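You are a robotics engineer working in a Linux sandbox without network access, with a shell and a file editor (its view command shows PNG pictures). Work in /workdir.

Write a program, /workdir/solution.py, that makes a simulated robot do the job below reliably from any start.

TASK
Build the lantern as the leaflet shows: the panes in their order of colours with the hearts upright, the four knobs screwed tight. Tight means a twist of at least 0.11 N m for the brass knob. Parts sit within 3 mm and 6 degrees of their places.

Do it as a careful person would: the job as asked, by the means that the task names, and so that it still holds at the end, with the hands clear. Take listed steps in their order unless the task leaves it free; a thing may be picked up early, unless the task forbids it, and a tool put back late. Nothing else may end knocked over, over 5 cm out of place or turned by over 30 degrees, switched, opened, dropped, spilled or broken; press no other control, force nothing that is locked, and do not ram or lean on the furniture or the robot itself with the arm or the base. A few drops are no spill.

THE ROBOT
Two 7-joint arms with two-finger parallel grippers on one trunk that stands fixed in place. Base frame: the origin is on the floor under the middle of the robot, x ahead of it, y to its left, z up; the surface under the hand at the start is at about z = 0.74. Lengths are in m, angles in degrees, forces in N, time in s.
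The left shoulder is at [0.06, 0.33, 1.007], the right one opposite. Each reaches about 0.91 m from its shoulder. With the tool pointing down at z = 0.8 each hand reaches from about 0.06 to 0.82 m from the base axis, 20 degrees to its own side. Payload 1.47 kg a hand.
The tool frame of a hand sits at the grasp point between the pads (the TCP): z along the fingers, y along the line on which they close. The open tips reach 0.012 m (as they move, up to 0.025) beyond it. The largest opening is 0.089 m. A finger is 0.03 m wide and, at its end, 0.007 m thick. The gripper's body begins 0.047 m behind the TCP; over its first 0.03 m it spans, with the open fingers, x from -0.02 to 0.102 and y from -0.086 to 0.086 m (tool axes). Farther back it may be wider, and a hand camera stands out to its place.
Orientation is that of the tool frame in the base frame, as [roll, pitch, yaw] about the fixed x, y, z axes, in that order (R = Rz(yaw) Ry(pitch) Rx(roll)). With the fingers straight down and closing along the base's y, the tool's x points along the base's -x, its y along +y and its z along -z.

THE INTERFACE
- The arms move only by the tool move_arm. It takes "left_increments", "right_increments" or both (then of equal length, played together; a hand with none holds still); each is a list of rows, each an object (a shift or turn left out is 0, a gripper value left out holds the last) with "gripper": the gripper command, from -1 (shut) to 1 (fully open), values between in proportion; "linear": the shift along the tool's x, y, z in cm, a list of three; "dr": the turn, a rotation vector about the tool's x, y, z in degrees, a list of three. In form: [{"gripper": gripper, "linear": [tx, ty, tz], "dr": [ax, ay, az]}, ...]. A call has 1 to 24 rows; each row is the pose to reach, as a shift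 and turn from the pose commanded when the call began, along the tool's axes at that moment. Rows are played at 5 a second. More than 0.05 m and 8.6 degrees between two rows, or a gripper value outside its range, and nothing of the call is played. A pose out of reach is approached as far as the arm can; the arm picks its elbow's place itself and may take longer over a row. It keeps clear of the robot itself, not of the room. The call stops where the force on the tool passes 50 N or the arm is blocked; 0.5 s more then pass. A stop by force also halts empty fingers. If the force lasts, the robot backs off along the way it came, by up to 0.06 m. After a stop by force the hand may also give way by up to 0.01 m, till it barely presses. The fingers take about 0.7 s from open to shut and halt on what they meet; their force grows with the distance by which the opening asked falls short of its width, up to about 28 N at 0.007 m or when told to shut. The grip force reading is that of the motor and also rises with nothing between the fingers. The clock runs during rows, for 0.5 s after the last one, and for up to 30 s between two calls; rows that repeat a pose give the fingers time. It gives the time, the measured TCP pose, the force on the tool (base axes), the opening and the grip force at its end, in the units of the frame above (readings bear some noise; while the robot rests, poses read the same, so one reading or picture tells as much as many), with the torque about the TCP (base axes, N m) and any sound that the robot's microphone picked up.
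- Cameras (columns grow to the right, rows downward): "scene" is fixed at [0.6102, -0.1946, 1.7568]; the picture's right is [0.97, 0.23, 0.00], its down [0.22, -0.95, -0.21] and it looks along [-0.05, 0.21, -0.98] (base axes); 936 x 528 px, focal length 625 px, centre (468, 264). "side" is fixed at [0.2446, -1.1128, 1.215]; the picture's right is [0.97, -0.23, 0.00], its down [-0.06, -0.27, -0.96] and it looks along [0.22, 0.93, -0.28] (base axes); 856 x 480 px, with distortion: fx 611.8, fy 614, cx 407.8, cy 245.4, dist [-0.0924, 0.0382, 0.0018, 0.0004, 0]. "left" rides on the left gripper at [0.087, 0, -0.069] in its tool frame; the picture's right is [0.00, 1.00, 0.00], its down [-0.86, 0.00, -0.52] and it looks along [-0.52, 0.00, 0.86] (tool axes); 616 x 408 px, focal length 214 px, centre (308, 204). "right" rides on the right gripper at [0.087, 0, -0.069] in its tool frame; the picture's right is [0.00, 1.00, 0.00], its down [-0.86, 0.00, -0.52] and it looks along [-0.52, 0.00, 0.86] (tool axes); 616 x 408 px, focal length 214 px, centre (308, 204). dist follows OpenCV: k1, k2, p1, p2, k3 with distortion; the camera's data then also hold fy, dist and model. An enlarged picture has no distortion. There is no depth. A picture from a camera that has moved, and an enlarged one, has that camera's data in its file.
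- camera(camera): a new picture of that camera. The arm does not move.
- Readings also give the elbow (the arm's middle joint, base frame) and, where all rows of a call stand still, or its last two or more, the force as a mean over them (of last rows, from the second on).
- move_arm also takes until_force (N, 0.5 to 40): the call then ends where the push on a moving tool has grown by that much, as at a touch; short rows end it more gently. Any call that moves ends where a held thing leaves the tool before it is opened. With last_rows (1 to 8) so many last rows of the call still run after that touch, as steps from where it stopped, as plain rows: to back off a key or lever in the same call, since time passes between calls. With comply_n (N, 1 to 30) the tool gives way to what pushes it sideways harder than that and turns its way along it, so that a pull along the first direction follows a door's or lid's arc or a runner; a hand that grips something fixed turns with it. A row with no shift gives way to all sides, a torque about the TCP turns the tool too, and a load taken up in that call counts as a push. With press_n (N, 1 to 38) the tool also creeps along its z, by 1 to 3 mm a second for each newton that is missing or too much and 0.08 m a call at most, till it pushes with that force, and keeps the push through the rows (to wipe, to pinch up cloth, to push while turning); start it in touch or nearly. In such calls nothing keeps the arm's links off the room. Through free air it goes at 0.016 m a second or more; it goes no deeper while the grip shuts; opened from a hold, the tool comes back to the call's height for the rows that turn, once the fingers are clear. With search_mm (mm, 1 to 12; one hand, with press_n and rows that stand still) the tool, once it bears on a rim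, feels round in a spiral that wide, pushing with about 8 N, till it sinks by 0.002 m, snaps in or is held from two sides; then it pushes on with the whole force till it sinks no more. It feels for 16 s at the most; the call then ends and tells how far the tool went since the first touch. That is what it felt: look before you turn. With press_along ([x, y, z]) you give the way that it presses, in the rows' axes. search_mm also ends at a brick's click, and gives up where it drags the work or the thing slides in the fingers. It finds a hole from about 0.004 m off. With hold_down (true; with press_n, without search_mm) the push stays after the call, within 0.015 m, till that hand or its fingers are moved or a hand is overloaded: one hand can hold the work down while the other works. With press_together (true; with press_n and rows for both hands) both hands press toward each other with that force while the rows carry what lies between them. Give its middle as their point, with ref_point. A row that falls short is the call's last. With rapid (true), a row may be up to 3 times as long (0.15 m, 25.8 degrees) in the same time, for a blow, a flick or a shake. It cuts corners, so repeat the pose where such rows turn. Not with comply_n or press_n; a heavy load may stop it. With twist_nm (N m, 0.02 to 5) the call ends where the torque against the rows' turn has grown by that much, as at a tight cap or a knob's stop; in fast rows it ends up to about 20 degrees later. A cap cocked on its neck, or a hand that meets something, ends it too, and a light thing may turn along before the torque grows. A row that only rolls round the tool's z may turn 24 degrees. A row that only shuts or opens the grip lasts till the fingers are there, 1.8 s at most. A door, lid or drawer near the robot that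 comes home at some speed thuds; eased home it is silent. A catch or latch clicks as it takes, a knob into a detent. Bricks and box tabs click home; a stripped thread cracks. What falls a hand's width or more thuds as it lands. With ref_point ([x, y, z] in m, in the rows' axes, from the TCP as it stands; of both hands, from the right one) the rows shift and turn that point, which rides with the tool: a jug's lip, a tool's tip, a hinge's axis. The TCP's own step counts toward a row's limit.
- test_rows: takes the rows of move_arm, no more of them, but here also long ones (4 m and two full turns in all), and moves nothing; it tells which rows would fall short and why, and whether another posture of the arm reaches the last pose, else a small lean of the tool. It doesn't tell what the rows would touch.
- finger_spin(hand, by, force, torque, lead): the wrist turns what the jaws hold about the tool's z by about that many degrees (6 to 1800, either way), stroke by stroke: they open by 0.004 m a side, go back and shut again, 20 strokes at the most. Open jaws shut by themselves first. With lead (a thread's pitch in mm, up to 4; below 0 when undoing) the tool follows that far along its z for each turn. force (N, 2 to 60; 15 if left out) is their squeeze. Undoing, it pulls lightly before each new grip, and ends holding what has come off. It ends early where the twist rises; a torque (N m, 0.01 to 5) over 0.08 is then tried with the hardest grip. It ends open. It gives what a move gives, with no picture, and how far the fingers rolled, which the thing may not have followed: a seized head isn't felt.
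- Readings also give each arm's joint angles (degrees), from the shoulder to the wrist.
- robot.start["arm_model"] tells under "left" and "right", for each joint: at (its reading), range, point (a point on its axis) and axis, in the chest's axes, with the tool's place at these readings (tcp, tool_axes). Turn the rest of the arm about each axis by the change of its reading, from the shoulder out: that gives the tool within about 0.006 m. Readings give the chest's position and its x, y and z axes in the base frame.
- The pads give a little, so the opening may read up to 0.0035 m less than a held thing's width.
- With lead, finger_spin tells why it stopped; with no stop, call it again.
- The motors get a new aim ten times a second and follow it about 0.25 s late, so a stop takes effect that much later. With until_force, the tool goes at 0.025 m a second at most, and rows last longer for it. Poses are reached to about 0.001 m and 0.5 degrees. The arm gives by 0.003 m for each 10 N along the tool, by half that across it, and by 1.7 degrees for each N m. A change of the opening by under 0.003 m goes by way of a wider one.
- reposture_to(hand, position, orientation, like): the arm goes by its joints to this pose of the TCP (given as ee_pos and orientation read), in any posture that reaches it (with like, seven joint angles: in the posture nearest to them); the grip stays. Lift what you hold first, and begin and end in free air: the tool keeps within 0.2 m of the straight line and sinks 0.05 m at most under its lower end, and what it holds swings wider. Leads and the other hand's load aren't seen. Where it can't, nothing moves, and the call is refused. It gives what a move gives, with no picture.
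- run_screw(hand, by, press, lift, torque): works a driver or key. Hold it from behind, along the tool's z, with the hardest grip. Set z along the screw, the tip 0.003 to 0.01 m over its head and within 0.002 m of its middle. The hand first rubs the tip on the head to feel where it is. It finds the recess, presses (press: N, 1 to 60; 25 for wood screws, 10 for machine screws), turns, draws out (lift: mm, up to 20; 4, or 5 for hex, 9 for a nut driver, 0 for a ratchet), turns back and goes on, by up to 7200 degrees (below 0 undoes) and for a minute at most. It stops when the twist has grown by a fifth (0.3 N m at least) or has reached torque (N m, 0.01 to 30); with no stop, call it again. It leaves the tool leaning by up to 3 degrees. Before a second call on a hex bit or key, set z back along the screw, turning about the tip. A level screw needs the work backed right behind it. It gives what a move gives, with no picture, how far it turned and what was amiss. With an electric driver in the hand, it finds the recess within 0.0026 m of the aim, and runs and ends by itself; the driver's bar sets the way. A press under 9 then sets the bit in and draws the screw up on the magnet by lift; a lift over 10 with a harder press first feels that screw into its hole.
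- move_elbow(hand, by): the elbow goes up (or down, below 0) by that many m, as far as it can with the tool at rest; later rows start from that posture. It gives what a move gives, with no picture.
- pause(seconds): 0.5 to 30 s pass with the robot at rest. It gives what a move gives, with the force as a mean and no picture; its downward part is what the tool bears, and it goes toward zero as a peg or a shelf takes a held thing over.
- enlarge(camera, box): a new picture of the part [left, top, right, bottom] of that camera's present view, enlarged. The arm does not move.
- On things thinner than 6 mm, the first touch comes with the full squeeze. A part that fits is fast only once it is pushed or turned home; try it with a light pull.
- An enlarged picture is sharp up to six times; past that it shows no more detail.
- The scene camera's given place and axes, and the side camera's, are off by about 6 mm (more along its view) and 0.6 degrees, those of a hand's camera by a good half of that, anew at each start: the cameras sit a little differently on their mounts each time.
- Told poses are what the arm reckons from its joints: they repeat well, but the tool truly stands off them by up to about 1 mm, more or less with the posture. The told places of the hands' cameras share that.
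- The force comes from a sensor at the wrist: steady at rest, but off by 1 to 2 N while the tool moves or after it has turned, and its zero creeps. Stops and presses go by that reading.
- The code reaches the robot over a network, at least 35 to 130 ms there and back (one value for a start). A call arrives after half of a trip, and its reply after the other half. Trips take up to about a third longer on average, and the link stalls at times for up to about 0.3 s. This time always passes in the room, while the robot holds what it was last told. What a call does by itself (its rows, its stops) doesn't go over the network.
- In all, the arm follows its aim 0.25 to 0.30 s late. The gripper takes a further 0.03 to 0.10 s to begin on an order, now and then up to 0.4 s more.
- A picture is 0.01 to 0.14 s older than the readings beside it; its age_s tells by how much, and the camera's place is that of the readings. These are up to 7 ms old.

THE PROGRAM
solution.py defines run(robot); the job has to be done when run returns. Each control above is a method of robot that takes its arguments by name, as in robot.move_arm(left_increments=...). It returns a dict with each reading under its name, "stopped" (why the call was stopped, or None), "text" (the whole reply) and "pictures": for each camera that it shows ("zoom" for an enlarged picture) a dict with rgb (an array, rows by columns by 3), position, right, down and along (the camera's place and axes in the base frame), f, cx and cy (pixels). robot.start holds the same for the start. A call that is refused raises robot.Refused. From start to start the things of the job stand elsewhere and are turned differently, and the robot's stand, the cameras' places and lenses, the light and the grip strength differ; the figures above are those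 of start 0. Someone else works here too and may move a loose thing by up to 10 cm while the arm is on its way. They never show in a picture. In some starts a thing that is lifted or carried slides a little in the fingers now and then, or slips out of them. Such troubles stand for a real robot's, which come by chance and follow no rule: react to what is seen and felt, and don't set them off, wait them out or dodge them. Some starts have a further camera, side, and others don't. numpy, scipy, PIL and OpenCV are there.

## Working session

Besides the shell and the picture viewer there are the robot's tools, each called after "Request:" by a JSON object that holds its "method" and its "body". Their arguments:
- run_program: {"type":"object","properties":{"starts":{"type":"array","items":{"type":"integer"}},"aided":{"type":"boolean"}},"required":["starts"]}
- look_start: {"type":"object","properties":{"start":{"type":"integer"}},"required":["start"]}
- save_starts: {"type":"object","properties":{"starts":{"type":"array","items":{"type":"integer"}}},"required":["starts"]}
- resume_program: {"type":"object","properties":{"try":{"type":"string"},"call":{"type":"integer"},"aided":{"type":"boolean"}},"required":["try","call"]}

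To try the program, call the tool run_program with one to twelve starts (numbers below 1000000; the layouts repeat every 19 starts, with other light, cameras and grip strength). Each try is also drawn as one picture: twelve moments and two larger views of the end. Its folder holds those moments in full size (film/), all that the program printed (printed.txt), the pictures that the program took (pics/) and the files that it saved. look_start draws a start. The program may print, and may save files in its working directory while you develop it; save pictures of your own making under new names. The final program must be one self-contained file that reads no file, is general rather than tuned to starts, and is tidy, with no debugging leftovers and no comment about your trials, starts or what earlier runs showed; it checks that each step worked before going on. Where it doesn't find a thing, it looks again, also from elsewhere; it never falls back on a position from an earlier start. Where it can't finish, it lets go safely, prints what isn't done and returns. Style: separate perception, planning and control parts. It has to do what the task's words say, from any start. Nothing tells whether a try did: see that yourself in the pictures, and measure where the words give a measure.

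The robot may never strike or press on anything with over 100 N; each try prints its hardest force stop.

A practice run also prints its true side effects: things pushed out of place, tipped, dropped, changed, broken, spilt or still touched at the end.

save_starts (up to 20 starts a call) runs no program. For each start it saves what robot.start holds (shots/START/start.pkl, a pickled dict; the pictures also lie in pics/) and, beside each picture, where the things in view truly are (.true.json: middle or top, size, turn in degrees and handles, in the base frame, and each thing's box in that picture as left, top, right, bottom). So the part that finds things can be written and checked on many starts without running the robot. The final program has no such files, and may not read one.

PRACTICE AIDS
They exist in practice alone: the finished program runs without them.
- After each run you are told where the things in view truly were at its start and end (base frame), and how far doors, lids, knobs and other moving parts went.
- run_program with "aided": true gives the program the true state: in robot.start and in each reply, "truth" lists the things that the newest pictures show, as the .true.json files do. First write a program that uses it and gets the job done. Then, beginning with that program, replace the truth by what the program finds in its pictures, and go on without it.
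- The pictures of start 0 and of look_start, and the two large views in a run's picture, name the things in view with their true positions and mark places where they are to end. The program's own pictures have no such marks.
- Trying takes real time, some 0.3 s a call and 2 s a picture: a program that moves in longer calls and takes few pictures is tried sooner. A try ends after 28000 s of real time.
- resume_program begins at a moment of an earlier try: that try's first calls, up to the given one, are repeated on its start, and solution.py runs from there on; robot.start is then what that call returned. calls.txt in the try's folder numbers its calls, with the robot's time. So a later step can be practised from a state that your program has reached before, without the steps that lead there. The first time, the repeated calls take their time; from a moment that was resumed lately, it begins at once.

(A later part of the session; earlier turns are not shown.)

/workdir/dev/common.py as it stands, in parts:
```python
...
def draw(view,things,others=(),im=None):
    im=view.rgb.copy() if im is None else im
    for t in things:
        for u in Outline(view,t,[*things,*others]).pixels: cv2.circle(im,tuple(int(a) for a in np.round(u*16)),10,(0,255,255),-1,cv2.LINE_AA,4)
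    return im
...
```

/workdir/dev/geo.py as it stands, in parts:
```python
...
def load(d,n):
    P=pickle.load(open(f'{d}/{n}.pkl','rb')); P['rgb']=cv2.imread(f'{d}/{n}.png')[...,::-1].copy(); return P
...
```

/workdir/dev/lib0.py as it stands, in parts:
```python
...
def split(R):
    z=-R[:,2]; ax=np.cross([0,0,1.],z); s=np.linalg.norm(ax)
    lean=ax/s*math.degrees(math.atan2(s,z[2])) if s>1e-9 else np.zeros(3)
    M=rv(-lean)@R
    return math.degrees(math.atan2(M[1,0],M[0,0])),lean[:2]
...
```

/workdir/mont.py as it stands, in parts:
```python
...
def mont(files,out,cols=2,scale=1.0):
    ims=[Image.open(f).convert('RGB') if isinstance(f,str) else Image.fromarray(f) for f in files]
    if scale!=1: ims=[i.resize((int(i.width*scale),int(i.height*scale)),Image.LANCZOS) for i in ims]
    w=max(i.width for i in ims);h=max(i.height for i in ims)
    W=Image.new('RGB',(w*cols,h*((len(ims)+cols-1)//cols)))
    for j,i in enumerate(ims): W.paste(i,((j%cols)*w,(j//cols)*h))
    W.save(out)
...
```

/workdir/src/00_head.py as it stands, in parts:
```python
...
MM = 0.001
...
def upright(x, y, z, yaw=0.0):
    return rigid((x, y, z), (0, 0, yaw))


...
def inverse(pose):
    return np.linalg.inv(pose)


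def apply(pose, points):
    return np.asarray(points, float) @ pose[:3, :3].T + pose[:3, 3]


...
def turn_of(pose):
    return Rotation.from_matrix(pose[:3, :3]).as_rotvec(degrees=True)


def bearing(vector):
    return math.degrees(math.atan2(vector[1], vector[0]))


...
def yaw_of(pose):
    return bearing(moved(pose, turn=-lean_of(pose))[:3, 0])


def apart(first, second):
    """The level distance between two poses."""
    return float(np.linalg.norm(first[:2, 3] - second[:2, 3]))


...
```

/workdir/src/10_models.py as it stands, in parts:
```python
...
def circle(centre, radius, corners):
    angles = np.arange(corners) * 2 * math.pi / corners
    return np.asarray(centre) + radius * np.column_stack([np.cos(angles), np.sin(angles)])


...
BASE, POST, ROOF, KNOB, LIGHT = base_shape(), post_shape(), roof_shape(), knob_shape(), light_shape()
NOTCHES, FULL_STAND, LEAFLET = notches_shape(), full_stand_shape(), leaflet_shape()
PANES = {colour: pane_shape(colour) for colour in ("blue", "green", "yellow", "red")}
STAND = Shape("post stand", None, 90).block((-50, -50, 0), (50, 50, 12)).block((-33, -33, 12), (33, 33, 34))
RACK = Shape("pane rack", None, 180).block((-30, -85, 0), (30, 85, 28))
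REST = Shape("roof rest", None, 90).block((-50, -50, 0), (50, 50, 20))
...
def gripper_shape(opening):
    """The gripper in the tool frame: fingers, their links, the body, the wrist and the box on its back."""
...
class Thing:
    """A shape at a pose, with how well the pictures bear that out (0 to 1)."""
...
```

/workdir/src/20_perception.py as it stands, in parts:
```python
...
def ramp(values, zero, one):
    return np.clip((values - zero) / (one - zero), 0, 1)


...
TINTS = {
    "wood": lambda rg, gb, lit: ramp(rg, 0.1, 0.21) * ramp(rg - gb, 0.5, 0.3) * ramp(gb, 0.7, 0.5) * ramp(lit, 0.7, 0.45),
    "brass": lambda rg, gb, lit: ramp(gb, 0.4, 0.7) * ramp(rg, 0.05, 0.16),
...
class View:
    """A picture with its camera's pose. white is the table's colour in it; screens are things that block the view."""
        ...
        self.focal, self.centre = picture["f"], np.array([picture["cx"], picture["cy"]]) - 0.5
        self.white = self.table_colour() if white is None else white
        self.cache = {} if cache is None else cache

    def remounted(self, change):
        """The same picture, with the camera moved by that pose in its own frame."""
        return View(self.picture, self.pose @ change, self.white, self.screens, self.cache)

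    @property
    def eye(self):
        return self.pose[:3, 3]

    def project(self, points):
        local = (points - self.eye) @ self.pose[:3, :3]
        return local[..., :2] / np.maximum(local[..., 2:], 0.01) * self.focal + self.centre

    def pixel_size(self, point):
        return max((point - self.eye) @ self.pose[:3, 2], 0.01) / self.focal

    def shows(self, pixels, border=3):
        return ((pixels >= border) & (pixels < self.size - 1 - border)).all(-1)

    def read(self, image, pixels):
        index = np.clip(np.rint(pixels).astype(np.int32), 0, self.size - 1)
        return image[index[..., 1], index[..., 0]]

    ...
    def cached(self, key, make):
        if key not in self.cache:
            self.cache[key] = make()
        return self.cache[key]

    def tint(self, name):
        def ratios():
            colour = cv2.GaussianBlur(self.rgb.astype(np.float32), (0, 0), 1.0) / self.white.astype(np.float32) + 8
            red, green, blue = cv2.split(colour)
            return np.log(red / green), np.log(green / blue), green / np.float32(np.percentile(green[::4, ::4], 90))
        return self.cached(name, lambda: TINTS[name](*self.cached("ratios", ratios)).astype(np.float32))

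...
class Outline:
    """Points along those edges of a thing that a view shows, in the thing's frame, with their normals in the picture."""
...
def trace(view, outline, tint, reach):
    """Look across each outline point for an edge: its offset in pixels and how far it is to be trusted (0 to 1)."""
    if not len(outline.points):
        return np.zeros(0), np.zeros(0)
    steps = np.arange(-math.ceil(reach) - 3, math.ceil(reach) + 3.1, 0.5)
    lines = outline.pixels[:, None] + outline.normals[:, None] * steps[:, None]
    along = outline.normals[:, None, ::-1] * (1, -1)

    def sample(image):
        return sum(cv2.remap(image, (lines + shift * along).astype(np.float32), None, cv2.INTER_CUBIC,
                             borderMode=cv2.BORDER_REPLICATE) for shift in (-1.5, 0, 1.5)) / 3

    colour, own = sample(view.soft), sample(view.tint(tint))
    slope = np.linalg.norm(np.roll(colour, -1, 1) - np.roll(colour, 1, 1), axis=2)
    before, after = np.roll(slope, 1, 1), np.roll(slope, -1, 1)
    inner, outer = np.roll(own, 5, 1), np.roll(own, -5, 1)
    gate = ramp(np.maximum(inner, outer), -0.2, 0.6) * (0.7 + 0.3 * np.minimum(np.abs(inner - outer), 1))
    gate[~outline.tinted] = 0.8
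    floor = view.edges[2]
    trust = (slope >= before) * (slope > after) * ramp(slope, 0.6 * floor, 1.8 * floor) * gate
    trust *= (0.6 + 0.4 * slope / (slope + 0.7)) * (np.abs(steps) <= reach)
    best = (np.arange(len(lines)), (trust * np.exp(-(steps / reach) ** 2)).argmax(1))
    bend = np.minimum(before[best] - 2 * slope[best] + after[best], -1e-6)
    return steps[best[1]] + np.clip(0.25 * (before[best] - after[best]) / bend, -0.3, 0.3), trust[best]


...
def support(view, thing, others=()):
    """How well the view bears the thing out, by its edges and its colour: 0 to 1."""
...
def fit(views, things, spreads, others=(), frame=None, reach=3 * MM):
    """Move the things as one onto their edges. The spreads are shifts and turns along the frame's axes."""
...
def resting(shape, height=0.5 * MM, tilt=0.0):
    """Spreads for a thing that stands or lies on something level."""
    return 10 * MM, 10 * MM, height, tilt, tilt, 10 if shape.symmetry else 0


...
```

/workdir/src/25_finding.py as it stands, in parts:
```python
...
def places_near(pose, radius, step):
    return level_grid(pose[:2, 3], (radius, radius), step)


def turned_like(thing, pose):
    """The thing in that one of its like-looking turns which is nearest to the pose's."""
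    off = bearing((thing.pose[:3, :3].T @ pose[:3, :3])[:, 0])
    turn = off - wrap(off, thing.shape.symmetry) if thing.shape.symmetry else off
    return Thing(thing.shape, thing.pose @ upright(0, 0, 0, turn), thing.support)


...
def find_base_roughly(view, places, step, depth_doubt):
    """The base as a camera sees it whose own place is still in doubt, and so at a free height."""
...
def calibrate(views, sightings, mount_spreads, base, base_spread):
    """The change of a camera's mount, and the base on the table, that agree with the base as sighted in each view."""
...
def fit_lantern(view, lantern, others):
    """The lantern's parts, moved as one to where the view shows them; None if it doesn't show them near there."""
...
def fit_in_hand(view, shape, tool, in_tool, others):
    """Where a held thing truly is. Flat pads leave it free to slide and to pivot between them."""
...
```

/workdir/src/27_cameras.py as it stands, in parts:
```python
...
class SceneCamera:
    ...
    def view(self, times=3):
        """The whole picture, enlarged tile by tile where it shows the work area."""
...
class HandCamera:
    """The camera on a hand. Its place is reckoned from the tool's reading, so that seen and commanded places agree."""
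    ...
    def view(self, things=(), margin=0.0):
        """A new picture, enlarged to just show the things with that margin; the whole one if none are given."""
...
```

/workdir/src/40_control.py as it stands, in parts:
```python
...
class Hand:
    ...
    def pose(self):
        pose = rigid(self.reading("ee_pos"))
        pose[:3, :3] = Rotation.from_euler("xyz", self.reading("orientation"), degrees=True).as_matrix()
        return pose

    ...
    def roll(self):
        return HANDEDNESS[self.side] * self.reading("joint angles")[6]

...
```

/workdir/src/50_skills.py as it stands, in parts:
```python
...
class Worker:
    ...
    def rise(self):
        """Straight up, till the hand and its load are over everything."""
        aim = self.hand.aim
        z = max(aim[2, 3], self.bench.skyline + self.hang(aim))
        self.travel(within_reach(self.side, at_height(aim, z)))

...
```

```bash
cd /workdir; cat runs/010_start13/log.txt | cut -c1-190 | head -20; tail -n 45 runs/010_start17/log.txt | grep -v "settle\|feel" | cut -c1-170
```

```text
  14 #6 ===== get_ready
  40 #24 calib [3.03 -0.19 5.88|-0.12 0.33 -0.03] base [540.6 43.6 740.0|-0.0 0.0 -15.4] 0.54
  40 #24 TROUBLE the views of the right camera don't agree
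  76 #44 calib [3.76 0.21 6.00|-0.10 0.06 0.39] base [540.4 43.5 740.0|-0.0 0.0 -15.8] 0.59
  76 #44 TROUBLE the views of the right camera don't agree
 111 #64 calib [2.39 -0.10 5.69|-0.04 0.61 -0.55] base [540.6 43.3 740.0|-0.0 0.0 -14.7] 0.55
 111 #64 TROUBLE the views of the right camera don't agree
 146 #84 calib [2.97 -0.07 5.86|-0.09 0.39 -0.17] base [540.5 43.4 740.0|-0.0 0.0 -15.2] 0.55
 146 #84 TROUBLE the views of the right camera don't agree
 180 #104 calib [3.33 -0.06 6.02|-0.08 0.28 -0.05] base [540.6 43.5 740.0|-0.0 0.0 -15.3] 0.56
 180 #104 TROUBLE the views of the right camera don't agree
 348 #181 stock roof  517 294 0.99; blue  652 -193 0.64; green 562 -204 0.74; yello 517 -211 0.94; red p 606 -197 0.69; knob 449 -264 0.98; knob 492 -289 0.98; knob 474 -
 364 #185 refind v035 blue pane [651.9 -193.0 749.9|-0.3 -0.4 98.6] 0.77 [ 0.4 -0.1 -0.1]
 374 #191 took right blue pane [651.4 -192.1 749.6|0.1 0.1 98.9] 0.77 cost 1.4 w 5.0 j3 5
 379 #193 inhand v037 d [-0.3 -0.3  0.1] [ 0.   0.1 -0. ] 0.91
 379 #193 lantern v037 None None
 379 #193 TROUBLE the lantern is not where it was seen
 385 #195 inhand v038 d [ 0.6 -0.  -0.3] [-0.  -0.1 -0.1] 0.94
 400 #211 stock roof  517 294 0.99; blue  652 -192 0.66; green 562 -204 0.75; yello 517 -211 0.93; red p 607 -197 0.69; knob 449 -264 0.98; knob 492 -289 0.98; knob 474 -
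 415 #215 refind v040 blue pane [652.0 -192.5 749.9|-0.4 -0.4 98.5] 0.78 [ 0.1 -0.2 -0.1]
 426 #221 took right blue pane [651.5 -191.5 749.3|0.1 0.0 98.8] 0.78 cost 1.4 w 5.0 j3 5
 431 #223 inhand v042 d [-0.5  0.2  0.4] [-0.2  0.2 -0. ] 0.93
 431 #223 lantern v042 None None
 431 #223 TROUBLE the lantern is not where it was seen
 436 #225 inhand v043 d [-0.1 -0.4  0. ] [ 0.1 -0.3 -0.2] 0.99
 452 #241 stock roof  517 294 0.99; blue  652 -192 0.66; green 562 -204 0.77; yello 518 -211 0.96; red p 607 -197 0.68; knob 474 -346 1.00; knob 679 -276 0.98; knob 449 -
 467 #245 refind v045 blue pane [652.2 -192.1 749.9|-0.3 -0.3 98.3] 0.79 [ 0.2 -0.  -0.1]
 478 #251 took right blue pane [651.8 -191.8 749.8|0.1 0.0 98.6] 0.79 cost 1.4 w 5.0 j3 4
 483 #253 inhand v047 d [-0.4  0.   0.2] [-0.1  0.2 -0. ] 0.93
 483 #253 lantern v047 None None
 483 #253 TROUBLE the lantern is not where it was seen
 488 #255 inhand v048 d [-0.3 -0.1  0.2] [ 0.  -0.3 -0.2] 0.98
 505 #272 stock roof  517 294 0.98; blue  652 -193 0.66; green 562 -204 0.76; yello 518 -211 0.95; red p 607 -197 0.69; knob 492 -289 1.00; knob 449 -264 0.98; knob 679 -
 522 #276 refind v050 blue pane [652.4 -193.0 749.9|-0.1 -0.3 98.4] 0.78 [ 0.1 -0.3 -0.1]
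 533 #282 took right blue pane [651.9 -192.2 749.7|0.2 0.0 98.6] 0.78 cost 1.4 w 5.0 j3 4
 537 #284 inhand v052 d [-0.5 -0.1  0.2] [ 0.   0.4 -0.1] 0.96
 537 #284 lantern v052 None None
 537 #284 TROUBLE the lantern is not where it was seen
```

```bash
cd /workdir; cat >> dev/common.py <<'E'
ALL={s.name:s for s in [BASE,POST,ROOF,KNOB,LIGHT,LEAFLET,STAND,RACK,REST,*PANES.values()]}
_VC={}
def lv(run,name):
    """view, things, record"""
    d=glob.glob(f'/workdir/runs/{run}*')[0]
    if d not in _VC: _VC[d]=pickle.load(open(d+'/views.pkl','rb'))
    if isinstance(name,int): name='v%03d'%name
    r=_VC[d][name]; f=glob.glob(f'{d}/{name}.*')[0]
    P=dict(r['picture'],rgb=cv2.imread(f)[...,::-1].copy())
    v=View(P,r['pose'],r['white'],[Thing(gripper_shape(r['opening']),r['tool'])] if r['side'] else [])
    v.cache['name']=name
    return v,[Thing(ALL[n],p) for n,p in r['things']],r
def lantern_of(T,r):
    i=[t.shape for t in T].index(BASE); return T[i:i+r['nl']]
def show(ims,cols=2,scale=1,out='v/a.png'):
    fs=[]
    for i,im in enumerate(ims):
        f=f'/tmp/s{i}.png'; cv2.imwrite(f,im[...,::-1]); fs.append(f)
    mont(fs,out,cols,scale)
E
cat mont.py; cat > /tmp/t.py <<'E'
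exec(open('/workdir/dev/common.py').read())
ims=[]
for run,n in (('010_start3',51),('010_start17',37),('010_start13',3),('010_start13',4),('010_start13',5),('010_start13',2)):
    v,T,r=lv(run,n)
    if r['load']: T.append(Thing(ALL[r['load'][0]],r['tool']@r['load'][1]))
    ims.append(draw(v,T)); print(run,n,v.white,v.rgb.shape,[(t.shape.name,round(support(v,t,T),2),round(Outline(v,t,T).share_seen,2)) for t in lantern_of(T,r)])
show(ims,2,1)
E
python3 /tmp/t.py
```

```text
import sys
from PIL import Image
def mont(files,out,cols=2,scale=1.0):
    ims=[Image.open(f).convert('RGB') if isinstance(f,str) else Image.fromarray(f) for f in files]
    if scale!=1: ims=[i.resize((int(i.width*scale),int(i.height*scale)),Image.LANCZOS) for i in ims]
    w=max(i.width for i in ims);h=max(i.height for i in ims)
    W=Image.new('RGB',(w*cols,h*((len(ims)+cols-1)//cols)))
    for j,i in enumerate(ims): W.paste(i,((j%cols)*w,(j//cols)*h))
    W.save(out)
if __name__=='__main__':
    mont(sys.argv[4:],sys.argv[1],int(sys.argv[2]),float(sys.argv[3]))
010_start3 51 [1.13 1.   0.79] (408, 616, 3) [('base', 0.53, np.float64(0.23)), ('post', 0.89, np.float64(0.36)), ('post', 0.72, np.float64(0.33)), ('post', 0.0, np.float64(0.0)), ('post', 0.4, np.float64(0.33)), ('tea light', 0.0, np.float64(0.0)), ('blue pane', 0.6, np.float64(0.21)), ('green pane', 0.0, np.float64(0.0)), ('yellow pane', 0.37, np.float64(0.15)), ('red pane', 0.0, np.float64(0.0))]
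010_start17 37 [1.03 1.   0.86] (408, 616, 3) [('base', 0.3, np.float64(0.5)), ('post', 0.93, np.float64(0.86)), ('post', 0.88, np.float64(0.79)), ('post', 0.85, np.float64(0.84)), ('post', 0.89, np.float64(0.9)), ('tea light', 0.83, np.float64(0.69))]
010_start13 3 [1.05 1.   0.86] (408, 616, 3) [('base', 0.11, np.float64(1.0))]
010_start13 4 [1.05 1.   0.86] (408, 616, 3) [('base', 0.24, np.float64(1.0))]
010_start13 5 [1.05 1.   0.86] (408, 616, 3) [('base', 0.32, np.float64(1.0))]
010_start13 2 [1.05 1.   0.86] (408, 616, 3) [('base', 0.1, np.float64(1.0))]
```

View /workdir/v/a.png

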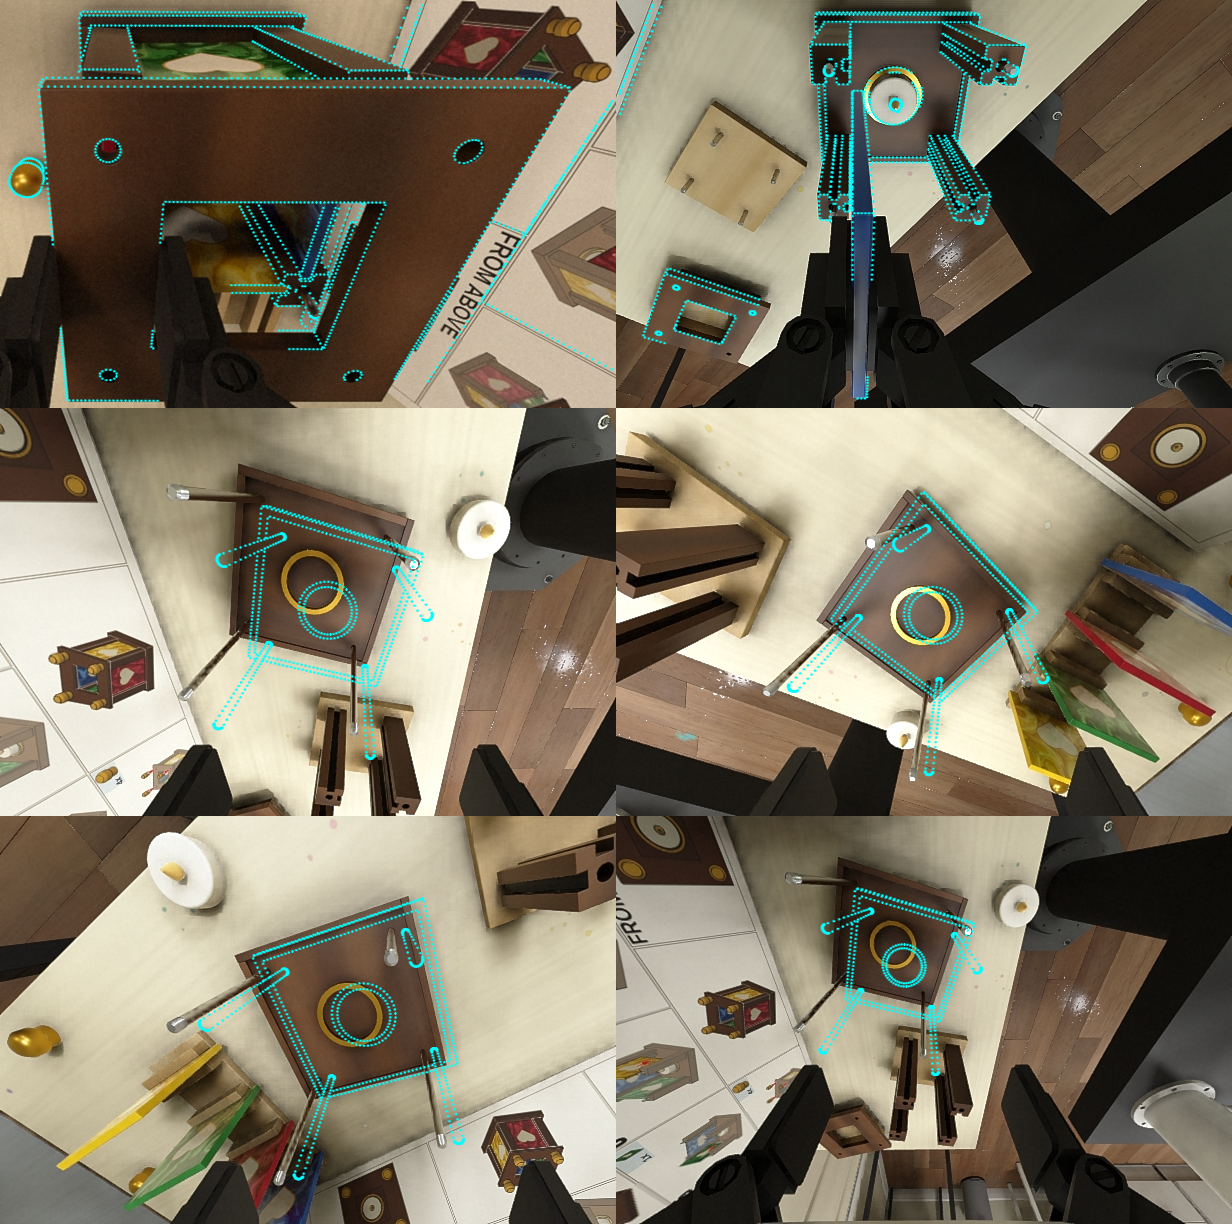

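```bash
cd /workdir; cat > /tmp/t.py <<'E'
exec(open('/workdir/dev/common.py').read())
ims=[]
for run,n in (('010_start17',37),('010_start13',3),('010_start13',4),('010_start13',5),('010_start3',4),('010_start3',16)):
    v,T,r=lv(run,n)
    t=v.tint('wood'); ims.append(np.dstack([(t*255).astype(np.uint8)]*3))
    b=find_base_roughly(v,places_near(lantern_of(T,r)[0].pose,.04,.003),.003,.005) if '13' in run else lantern_of(T,r)[0]
    px=v.project(apply(b.pose,BASE.core)); R=v.cache['ratios']
    print(run,n,round(b.support,2),[np.percentile(v.read(x,px),(10,50,90)).round(2) for x in R])
ims[-2]=draw(v,T)
show(ims,3,.7)
E
python3 /tmp/t.py
```

```text
010_start17 37 0.0 [array([-0.03,  0.1 ,  0.19]), array([-0.08, -0.04,  0.17]), array([0.28, 0.44, 1.04])]
010_start13 3 0.92 [array([0.17, 0.23, 0.29]), array([0.04, 0.08, 0.21]), array([0.23, 0.29, 0.39])]
010_start13 4 0.54 [array([0.09, 0.12, 0.2 ]), array([-0.06, -0.01,  0.08]), array([0.37, 0.46, 0.5 ])]
010_start13 5 0.97 [array([0.24, 0.27, 0.3 ]), array([0.09, 0.15, 0.2 ]), array([0.27, 0.29, 0.38])]
010_start3 4 0.0 [array([0.13, 0.16, 0.23]), array([-0.02,  0.02,  0.13]), array([0.33, 0.41, 0.47])]
010_start3 16 0.0 [array([0.14, 0.21, 0.24]), array([0.04, 0.18, 0.21]), array([0.29, 0.31, 0.44])]
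```

View /workdir/v/a.png

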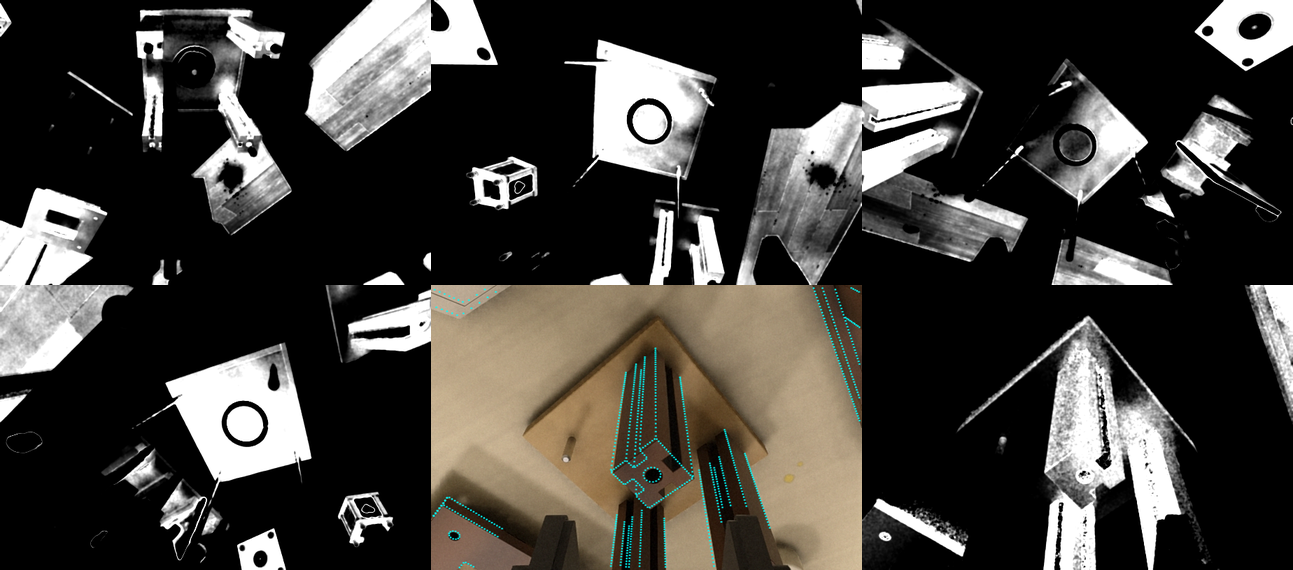

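```bash
cd /workdir; cat > /tmp/t.py <<'E'
exec(open('/workdir/dev/common.py').read())
ims=[]
def crop(v,T,t,k=3,m=12):
    px=v.project(t.corners); lo=np.clip(px.min(0)-m,0,None).astype(int); hi=np.minimum(px.max(0)+m,v.size).astype(int)
    im=cv2.resize(v.rgb,None,fx=k,fy=k,interpolation=cv2.INTER_CUBIC); im=(255*(im/255.)**.6).astype(np.uint8)
    for u in Outline(v,t,T,6).pixels: cv2.circle(im,tuple(int(a) for a in np.round(((u+.5)*k-.5)*16)),14,(0,255,255),-1,cv2.LINE_AA,4)
    return im[lo[1]*k:hi[1]*k,lo[0]*k:hi[0]*k]
for run,n in (('010_start3',14),('010_start3',15),('010_start17',14),('010_start17',15)):
    v,T,r=lv(run,n); print(run,n,v.focal,r['load'] and r['load'][0])
    if r['load']: t=Thing(ALL[r['load'][0]],r['tool']@r['load'][1])
    else: t=lantern_of(T,r)[-1]
    ims.append(crop(v,T,t))
show(ims,4,1)
E
python3 /tmp/t.py; grep "inhand\|inspect\|calib\|True off.* 3\.. *\] F" runs/010_start17/log.txt | head -30
```

```text
010_start3 14 309.5 post
010_start3 15 340.7 None
010_start17 14 656.6 None
010_start17 15 873.2 None
  38 #22 calib [-2.54 4.62 -1.98|0.40 0.13 -0.00] base [511.1 -54.4 740.0|-0.0 0.0 36.8] 0.89
  68 #34 calib [-4.18 -3.02 -1.84|0.28 0.18 -0.09] base [510.9 -54.8 740.0|-0.0 0.0 37.0] 0.88
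  68 #34 calib [3.35 -3.63 -1.82|-0.46 -0.25 -0.44] base [510.9 -54.8 740.0|-0.0 0.0 36.8] 0.70
 108 #44 inhand v012 d [-1.1 -0.1  2.4] [-0.1  0.4  0. ] 0.85
 115 #48   feel True off [ 0.3 -0.4  3.9] F [0.3 0.2 0.4] w 20.1
 119 #51   feel True off [ 0.  -0.4  3.7] F [ 0.2 -0.1  0.8] w 20.1
 126 #56   feel True off [-0.2 -0.2  3.3] F [-0.4  0.3  0.5] w 20.1
 141 #64 inspect [-0.34 -1.93 -1.85|-0.24 0.11 -0.14] 0.89
 163 #76 inhand v016 d [-0.8 -0.5 -0.2] [ 0.3  0.7 -0. ] 0.87
 169 #79   feel True off [0.  0.2 3.6] F [0.2 0.  0.5] w 20.1
 192 #93 inspect [0.29 -2.11 -1.82|-0.26 -0.01 0.15] 0.99
 214 #104 inhand v020 d [-0.3  0.3 -0.8] [-0.2  0.6  0. ] 0.87
 229 #111 inspect [-1.74 0.05 -2.27|-0.02 0.02 -0.22] 0.99
 249 #121 inhand v024 d [-0.8 -0.1 -0.2] [-0.1  0.5  0. ] 0.81
 264 #127   feel True off [-0.2  0.1  3.1] F [-0.4  0.   0.3] w 20.1
 267 #130 inspect [0.91 -2.93 -1.91|-0.49 -0.20 0.62] 0.96
 285 #140 inhand v028 d [-1.4  0.  -0.5] [ 0.  -0.5  0. ] 0.83
 295 #144   feel True off [-0.3 -0.1  3.8] F [ 0.  -0.1  0.6] w 37.0
 298 #147 inspect [0.12 -0.40 0.64|0.00 0.09 0.00] 0.73
 329 #164 inhand v032 d [-0.6  0.1  0.1] [-0.1  0.1 -0. ] 0.93
 334 #166 inhand v033 d [-1.7 -0.   0.8] [-0.  -0.8 -0.1] 0.97
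 379 #193 inhand v037 d [-0.3 -0.3  0.1] [ 0.   0.1 -0. ] 0.91
 385 #195 inhand v038 d [ 0.6 -0.  -0.3] [-0.  -0.1 -0.1] 0.94
 392 #199   feel True off [0.3 0.  3.2] F [ 0.1 -0.3  0.5] w 5.0
 431 #223 inhand v042 d [-0.5  0.2  0.4] [-0.2  0.2 -0. ] 0.93
 436 #225 inhand v043 d [-0.1 -0.4  0. ] [ 0.1 -0.3 -0.2] 0.99
 483 #253 inhand v047 d [-0.4  0.   0.2] [-0.1  0.2 -0. ] 0.93
 488 #255 inhand v048 d [-0.3 -0.1  0.2] [ 0.  -0.3 -0.2] 0.98
 537 #284 inhand v052 d [-0.5 -0.1  0.2] [ 0.   0.4 -0.1] 0.96Traceback (most recent call last):
  File "/tmp/t.py", line 13, in <module>
    show(ims,4,1)
    ~~~~^^^^^^^^^
  File "<string>", line 52, in show
cv2.error: OpenCV(4.12.0) /io/opencv/modules/imgcodecs/src/loadsave.cpp:1146: error: (-215:Assertion failed) !_img.empty() in function 'imwrite'
```

View /workdir/v/a.png

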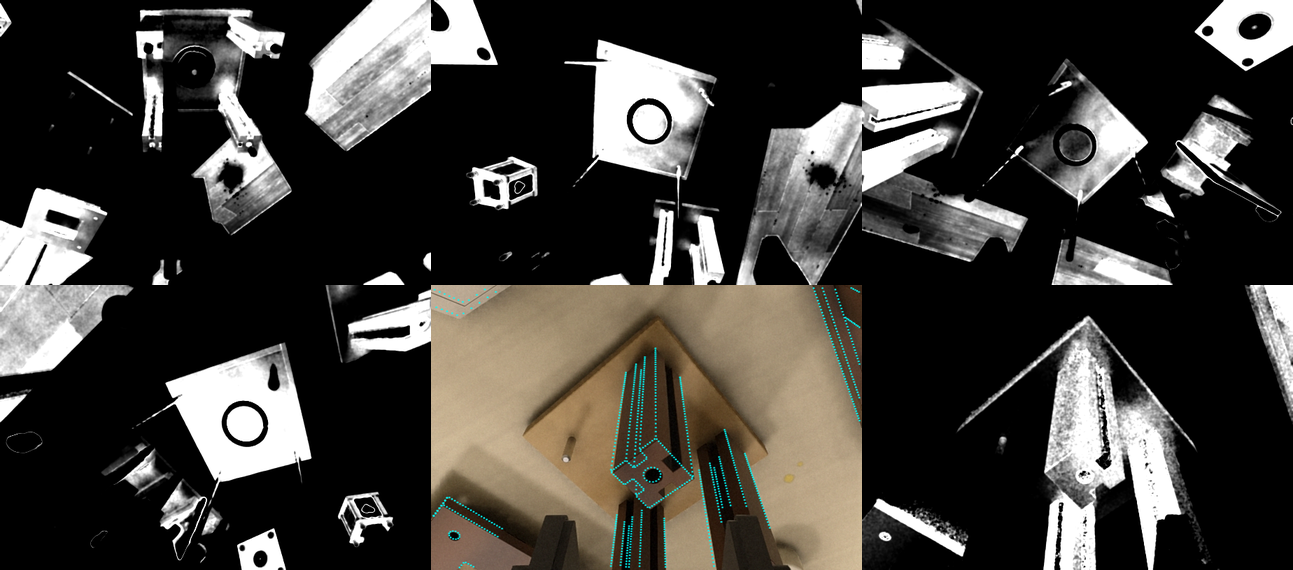

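```bash
cd /workdir; cat >> dev/common.py <<'E'
def crop(v,T,t,k=3,m=12):
    px=v.project(t.corners); lo=np.clip(px.min(0)-m,0,None).astype(int); hi=np.minimum(px.max(0)+m,v.size).astype(int)
    im=cv2.resize(v.rgb,None,fx=k,fy=k,interpolation=cv2.INTER_CUBIC); im=(255*(im/255.)**.6).astype(np.uint8)
    for u in Outline(v,t,T,6).pixels: cv2.circle(im,tuple(int(a) for a in np.round(((u+.5)*k-.5)*16)),14,(0,255,255),-1,cv2.LINE_AA,4)
    return im[lo[1]*k:hi[1]*k,lo[0]*k:hi[0]*k]
E
cat > /tmp/t.py <<'E'
exec(open('/workdir/dev/common.py').read())
ims=[]
for run,n in (('010_start3',14),('010_start3',15),('010_start17',16),('010_start17',13)):
    v,T,r=lv(run,n); print(run,n,v.focal,r['load'] and r['load'][0])
    if r['load']: t=Thing(ALL[r['load'][0]],r['tool']@r['load'][1])
    else: t=lantern_of(T,r)[-1]
    ims.append(crop(v,T,t,4))
show(ims,4,1)
E
python3 /tmp/t.py
```

```text
010_start3 14 309.5 post
010_start3 15 340.7 None
010_start17 16 301.0 post
010_start17 13 328.8 None
```

View /workdir/v/a.png

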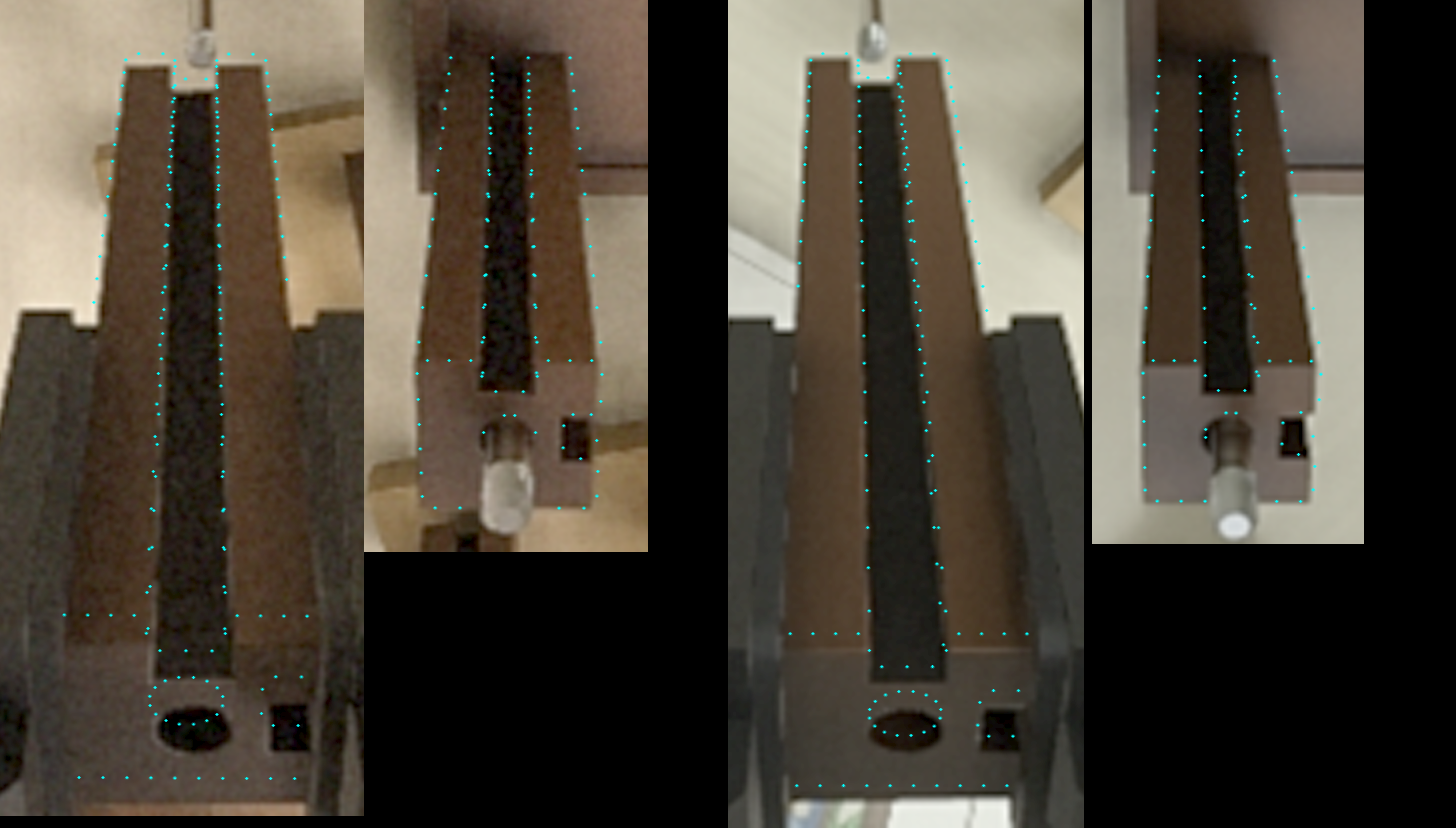

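```bash
cd /workdir; cat > /tmp/t.py <<'E'
exec(open('/workdir/dev/common.py').read())
# widths of post silhouettes / groove at half level in different gammas
for run,n in (('010_start3',14),('010_start3',19),('010_start17',16),('010_start17',20),('010_start17',13)):
    v,T,r=lv(run,n)
    t=Thing(POST,r['tool']@r['load'][1]) if r['load'] else lantern_of(T,r)[-1]
    e=apply(inverse(t.pose),v.eye); k=int(round(bearing(e)/90))*90; F=t.pose@upright(0,0,0,k)
    ys=np.arange(-14,14.01,.05)*MM; zs=(np.arange(10,45,.5) if r['load'] else np.arange(70,95,.5))*MM
    pts=np.stack(np.broadcast_arrays(.01,ys[None],zs[:,None]),-1)
    im=cv2.remap(v.rgb[...,1].astype(np.float32),v.project(apply(F,pts)).astype(np.float32),None,cv2.INTER_CUBIC).clip(0)
    out=[]
    for g in (.5,1,2.2):
        p=(im**g).mean(0); f=lambda y:p[np.abs(ys-y*MM)<.5*MM].mean()
        def cr(a,b):
            m=(f(a)+f(b))/2; s=(ys>min(a,b)*MM)&(ys<max(a,b)*MM); return ys[s][np.abs(p[s]-m).argmin()]*1000
        out.append('g%.1f w %.2f groove %.2f'%(g,cr(7.5,12.5)-cr(-7.5,-12.5),cr(1,5)-cr(-1,-5)))
    print(run,n,'px %.2f'%(v.pixel_size(t.middle)*1000),out)
    print(im.mean(0)[40:130:5].round())
E
python3 /tmp/t.py
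```

```text
010_start3 14 px 0.46 ['g0.5 w 19.35 groove 5.05', 'g1.0 w 19.50 groove 5.05', 'g2.2 w 19.75 groove 6.85']
[74. 74. 74. 74. 75. 78. 80. 82. 75. 60. 43. 32. 28. 28. 29. 29. 29. 29.]
010_start3 19 px 0.30 ['g0.5 w 19.65 groove 5.85', 'g1.0 w 19.75 groove 5.90', 'g2.2 w 19.85 groove 5.75']
[60. 60. 60. 60. 60. 60. 61. 62. 56. 41. 34. 33. 34. 34. 34. 34. 34. 33.]
010_start17 16 px 0.47 ['g0.5 w 19.50 groove 5.40', 'g1.0 w 19.65 groove 5.55', 'g2.2 w 19.90 groove 5.80']
[157. 157. 157. 156. 156. 157. 159. 162. 164. 156. 130.  95.  61.  41.  33.  34.  37.  38.]
010_start17 20 px 0.47 ['g0.5 w 19.55 groove 5.50', 'g1.0 w 19.70 groove 5.60', 'g2.2 w 20.00 groove 5.75']
[187. 188. 189. 192. 195. 192. 172. 133.  90.  56.  39.  36.  40.  43.  43.  42.  42.  41.]
010_start17 13 px 0.59 ['g0.5 w 19.35 groove 5.30', 'g1.0 w 19.55 groove 5.40', 'g2.2 w 19.85 groove 5.60']
[147. 147. 146. 146. 146. 146. 147. 150. 153. 144. 117.  79.  44.  22.  16.  18.  21.  21.]
```

```bash
cd /workdir; python3 - <<'E'
import re
f='src/20_perception.py'; s=open(f).read()
s=s.replace('''    @property
    def edges(self):''','''    @property
    def light(self):
        """The picture in linear light, where a blurred edge stays in its true place."""
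        return self.cached("light", lambda: cv2.GaussianBlur((self.rgb / np.float32(16)) ** 2.2, (0, 0), 0.8))

    @property
    def edges(self):''')
s=s.replace('''    colour, own = sample(view.soft), sample(view.tint(tint))
    slope = np.linalg.norm(np.roll(colour, -1, 1) - np.roll(colour, 1, 1), axis=2)
    before, after = np.roll(slope, 1, 1), np.roll(slope, -1, 1)
''','''    slope, rise = (np.linalg.norm(np.roll(colour, -1, 1) - np.roll(colour, 1, 1), axis=2)
                   for colour in (sample(view.soft), sample(view.light)))
    before, after, own = np.roll(rise, 1, 1), np.roll(rise, -1, 1), sample(view.tint(tint))
''')
s=s.replace("trust = (slope >= before) * (slope > after)","trust = (rise >= before) * (rise > after)").replace("before[best] - 2 * slope[best]","before[best] - 2 * rise[best]")
s=s.replace('''    "wood": lambda rg, gb, lit: ramp(rg, 0.1, 0.21) * ramp(rg - gb, 0.5, 0.3) * ramp(gb, 0.7, 0.5) * ramp(lit, 0.7, 0.45),''','''    "wood": lambda rg, gb, lit: (np.maximum(ramp(rg, 0.1, 0.21), ramp(rg - gb, 0.04, 0.11) * ramp(rg, 0.02, 0.08))
                                 * ramp(rg - gb, 0.5, 0.3) * ramp(gb, 0.7, 0.5) * ramp(lit, 0.72, 0.52)),''')
open(f,'w').write(s)
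E
cat > /tmp/t.py <<'E'
exec(open('/workdir/dev/common.py').read())
def D6(p): return '[%.2f %.2f %.2f|%.2f %.2f %.2f]'%(*(p[:3,3]*1000),*turn_of(p))
def recal(run,ns):
    V=[];S=[]
    for n in ns:
        v,T,r=lv(run,n); b=lantern_of(T,r)[0]
        s=turned_like(find_base_roughly(v,places_near(b.pose,.04,.003),.003,.005),b.pose); V.append(v);S.append(s)
    c,b=calibrate(V,S,HandCamera.MOUNT_SPREADS,S[-1],.01); print(run,ns,D6(c),b.pose[:2,3]*1000,round(yaw_of(b.pose),2),round(b.support,2),[round(s.support,2) for s in S]); return c
for k in range(3): recal('010_start13',(3+4*k,4+4*k,5+4*k))
M={}
for run in('010_start3','010_start17'):
    C=M[run]={'right':recal(run,(3,4,5)),'left':recal(run,(7,8,9))}
    for n in range(10,53):
        v,T,r=lv(run,n)
        if not r['side']: continue
        v=v.remounted(C[r['side']]@np.eye(4)) if 0 else v
        st=pickle.load(open(sorted(glob.glob(f'runs/{run}/state*.pkl'),key=lambda f:int(f.split('state')[1][:-4]))[-1],'rb'))
        v=v.remounted(inverse(st['cams'][r['side']][0])@C[r['side']])
        Ln=lantern_of(T,r)
        if r['load']:
            h=fit_in_hand(v,ALL[r['load'][0]],r['tool'],r['load'][1],T); it=inverse(r['tool'])@h.pose
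            print(n,'inhand',r['load'][0],(it-r['load'][1])[:3,3]*1000,turn_of(it@inverse(r['load'][1])),round(h.support,2))
        elif apart(r['tool'],Ln[0].pose)<.08 and len(Ln)>1:
            S=fit_lantern(v,Ln,[t for t in T if t not in Ln]); p=S[-1]
            q=fit([v],[p],resting(p.shape,2*MM,1.),S[:-1])[0]
            print(n,'   inspect',p.shape.name,D6(inverse(Ln[0].pose)@S[0].pose),D6(inverse(p.pose)@q.pose),round(S[0].support,2))
pickle.dump(M,open('/tmp/M.pkl','wb'))
E
python3 /tmp/t.py
```

```text
010_start13 (3, 4, 5) [3.05 -0.34 6.01|-0.14 0.34 -0.07] [540.62  43.61] -15.33 0.96 [0.99, 0.96, 0.99]
010_start13 (7, 8, 9) [3.78 0.03 6.09|-0.13 0.05 0.38] [540.42  43.53] -15.85 0.95 [0.99, 0.96, 0.99]
010_start13 (11, 12, 13) [2.24 -0.52 5.78|-0.11 0.70 -0.72] [540.59  43.34] -14.57 0.96 [0.99, 0.96, 0.99]
010_start3 (3, 4, 5) [-1.62 -0.38 3.08|-0.54 -0.05 -0.52] [594.9   23.92] 0.18 0.96 [0.97, 0.97, 0.97]
010_start3 (7, 8, 9) [0.04 1.61 -1.62|0.08 -0.11 -0.09] [595.03  24.22] -0.15 0.9 [0.95, 0.9, 0.94]
14 inhand post [-1.02 -0.37 -1.02] [ 0.32  0.31 -0.07] 0.97
15    inspect post [0.35 -0.20 -0.19|0.04 0.00 -0.25] [-0.09 -1.38 -0.55|-0.21 -0.00 -0.28] 0.96
19 inhand post [-0.09 -0.23 -1.06] [ 0.19  0.17 -0.13] 0.94
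20    inspect post [0.06 -1.02 0.29|-0.05 -0.06 0.11] [1.27 -0.34 -1.25|-0.11 0.01 -0.57] 0.92
23 inhand post [-1.43 -0.09 -1.27] [ 0.09  0.02 -0.06] 0.96
24    inspect post [-0.19 -0.74 0.62|-0.13 -0.00 0.29] [-0.85 0.43 -1.36|0.21 -0.32 -0.11] 0.92
27 inhand post [-1.01 -0.02 -1.29] [ 0.18  0.22 -0.01] 0.98
28    inspect post [-0.28 0.01 -0.20|-0.11 0.14 -0.12] [0.08 0.44 -0.59|0.07 -0.01 -0.39] 0.96
31 inhand tea light [-0.34  0.16 -0.08] [ 0.   -0.66  0.  ] 0.81
32    inspect tea light [0.30 -0.22 -0.05|-0.16 0.09 0.02] [0.56 -0.23 -0.84|0.05 -0.21 -0.00] 0.93
35 inhand blue pane [ 0.88 -0.36 -0.12] [ 0.09  0.36 -0.49] 0.9
36    inspect blue pane [0.04 -0.75 0.08|-0.08 0.06 0.07] [-0.83 -0.12 0.55|-0.01 0.05 0.11] 0.91
39 inhand green pane [ 1.1  -0.31 -0.57] [ 0.01  0.23 -0.35] 0.98
40    inspect green pane [0.65 0.12 -0.45|-0.05 0.21 -0.07] [0.01 1.10 -0.50|-0.02 0.06 0.87] 0.88
43 inhand yellow pane [-0.02 -0.47 -0.46] [ 0.09 -0.12 -0.23] 0.98
44    inspect yellow pane [0.08 -0.18 -0.37|0.04 0.17 0.01] [0.40 -0.10 -0.14|-0.02 -0.10 -0.17] 0.88
47 inhand red pane [-0.24 -0.28  0.1 ] [ 0.1  -0.07 -0.44] 0.98
48    inspect red pane [-0.27 -0.56 0.41|0.09 -0.10 0.21] [0.59 0.01 -0.57|0.19 -0.05 0.00] 0.76
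51 inhand roof frame [-0.12  0.17 -0.04] [ 0.14 -0.06 -0.07] 0.97
52 inhand roof frame [ 0.08 -0.2  -0.07] [-0.11 -0.06  0.05] 0.86
010_start17 (3, 4, 5) [-2.64 4.49 -2.02|0.37 0.18 -0.07] [511.09 -54.4 ] 36.9 0.98 [0.98, 0.99, 0.98]
010_start17 (7, 8, 9) [-4.24 -3.60 -1.62|0.18 0.22 -0.19] [510.92 -54.67] 37.14 0.93 [0.96, 0.94, 0.93]
12 inhand post [-0.32 -0.02  2.33] [-0.12  0.4  -0.04] 0.85
13    inspect post [0.06 0.03 0.20|0.02 0.14 0.07] [-0.38 0.02 -0.53|0.31 0.19 0.36] 0.96
16 inhand post [ 0.19 -0.54 -0.9 ] [ 0.34  0.23 -0.06] 0.88
17    inspect post [0.01 -0.33 0.30|-0.03 0.05 0.30] [0.16 -0.67 -0.35|-0.10 -0.04 -0.01] 0.98
20 inhand post [ 0.5   0.36 -1.2 ] [-0.23  0.38  0.03] 0.89
21    inspect post [0.67 -0.61 -0.10|-0.11 0.10 0.68] [-0.56 0.06 -0.66|-0.03 0.07 -0.05] 0.95
24 inhand post [-0.12 -0.05 -0.52] [-0.09  0.3  -0.05] 0.88
25    inspect post [0.96 0.52 -0.04|0.04 0.11 -0.53] [0.86 -1.09 -0.61|-0.07 -0.08 1.09] 0.97
28 inhand tea light [-1.44  0.11  0.11] [ 0.   -0.86  0.  ] 0.85
29    inspect tea light [0.09 0.28 -0.26|-0.05 0.06 -0.02] [-0.20 -0.48 -0.49|-0.04 0.15 0.00] 0.84
32 inhand blue pane [-0.54  0.06  0.14] [-0.14  0.09 -0.03] 0.9
33 inhand blue pane [-2.   -0.08  0.91] [ 0.03 -0.94 -0.12] 0.98
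37 inhand blue pane [-0.23 -0.25  0.23] [-0.01  0.12 -0.09] 0.88
38 inhand blue pane [-1.19  0.35  0.61] [-0.15 -0.63 -0.07] 0.98
42 inhand blue pane [-0.48  0.16  0.5 ] [-0.16  0.18 -0.06] 0.9
43 inhand blue pane [ 0.85 -0.39 -0.36] [ 0.12 -0.02 -0.29] 0.93
47 inhand blue pane [-0.33 -0.    0.38] [-0.15  0.26 -0.03] 0.89
48 inhand blue pane [-0.58 -0.    0.27] [-0.03 -0.51 -0.23] 0.98
52 inhand blue pane [-0.44 -0.18  0.23] [ 0.03  0.36 -0.1 ] 0.91
```

```bash
cd /workdir; sed -n '/^ 3[0-3][0-9] /p' runs/010_start17/log.txt | cut -c1-200; head -5 runs/010_start3/calls.txt | cut -c1-200; sed -n '274,279p' runs/010_start3/calls.txt | cut -c1-160; python3 - <<'E'
import pickle
s=pickle.load(open('/workdir/shots/0/start.pkl','rb'))
print(s['arm_model']['left'])
print([j['range'] for j in s['arm_model']['right']['joints']] if 'joints' in s['arm_model']['right'] else '')
E
du -sh runs; df -h /workdir | tail -1
```

```text
 311 #154 refind v030 blue pane [651.4 -190.8 749.9|-0.2 -0.3 98.3] 0.80 [ 0.2  0.2 -0.1]
 318 #159   settle [ 0.8 -0.2 -0.3]
 321 #160   feel False off [-0.5  0.   0.1] F [0.1 0.3 0.4] w 23.8
 324 #162 took right blue pane [650.2 -190.3 750.6|0.4 0.2 98.7] 0.80 cost 1.4 w 5.0 j3 4
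 329 #164 inhand v032 d [-0.6  0.1  0.1] [-0.1  0.1 -0. ] 0.93
 329 #164 lantern v032 None None
 329 #164 TROUBLE the lantern is not where it was seen
 334 #166 inhand v033 d [-1.7 -0.   0.8] [-0.  -0.8 -0.1] 0.97
 336 #167   settle [-0.1 -0.1  0.4]
 338 #168   feel False off [ 0.2 -0.1 -0.6] F [-0.3 -0.1 -0.7] w 5.0
1 0.1 s camera
2 0.2 s camera
3 6.2 s reposture_to
4 7.3 s pause
5 13.2 s reposture_to
274 539.5 s move_arm
275 541.1 s move_arm
276 541.2 s enlarge
277 543.8 s move_arm
278 546.1 s reposture_to
279 547.1 s pause
{'at': [40.48, -8.11, -11.98, 118.92, -1.84, 69.05, -150.71], 'range': [[-175.0, 175.0], [-116.0, 118.0], [-175.0, 175.0], [-3.0, 181.0], [-175.0, 175.0], [-95.0, 178.0], [-175.0, 175.0]], 'point': [[0.06, 0.33, 0.0], [0.06, 0.33, 0.0], [0.0285, 0.3568, 0.2901], [0.0743, 0.3321, 0.2973], [0.3787, 0.1644, 0.247], [0.3787, 0.1644, 0.247], [0.445, 0.1273, 0.15]], 'axis': [[0.0, 0.0, -1.0], [0.6492, 0.7606, 0.0], [0.1074, -0.0916, -0.99], [0.4787, 0.8775, -0.0293], [-0.8146, 0.4564, 0.358], [0.489, 0.8723, 0.0006], [0.0001, -0.0008, 1.0]], 'slides': [False, False, False, False, False, False, False], 'tcp': [0.445, 0.1274, 0.0002], 'tool_axes': [[-1.0, -0.0002, 0.0001], [-0.0002, 1.0, 0.0008], [-0.0001, 0.0008, -1.0]]}

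686M	runs
/dev/vda        252G  2.2G   79G   3% /
```

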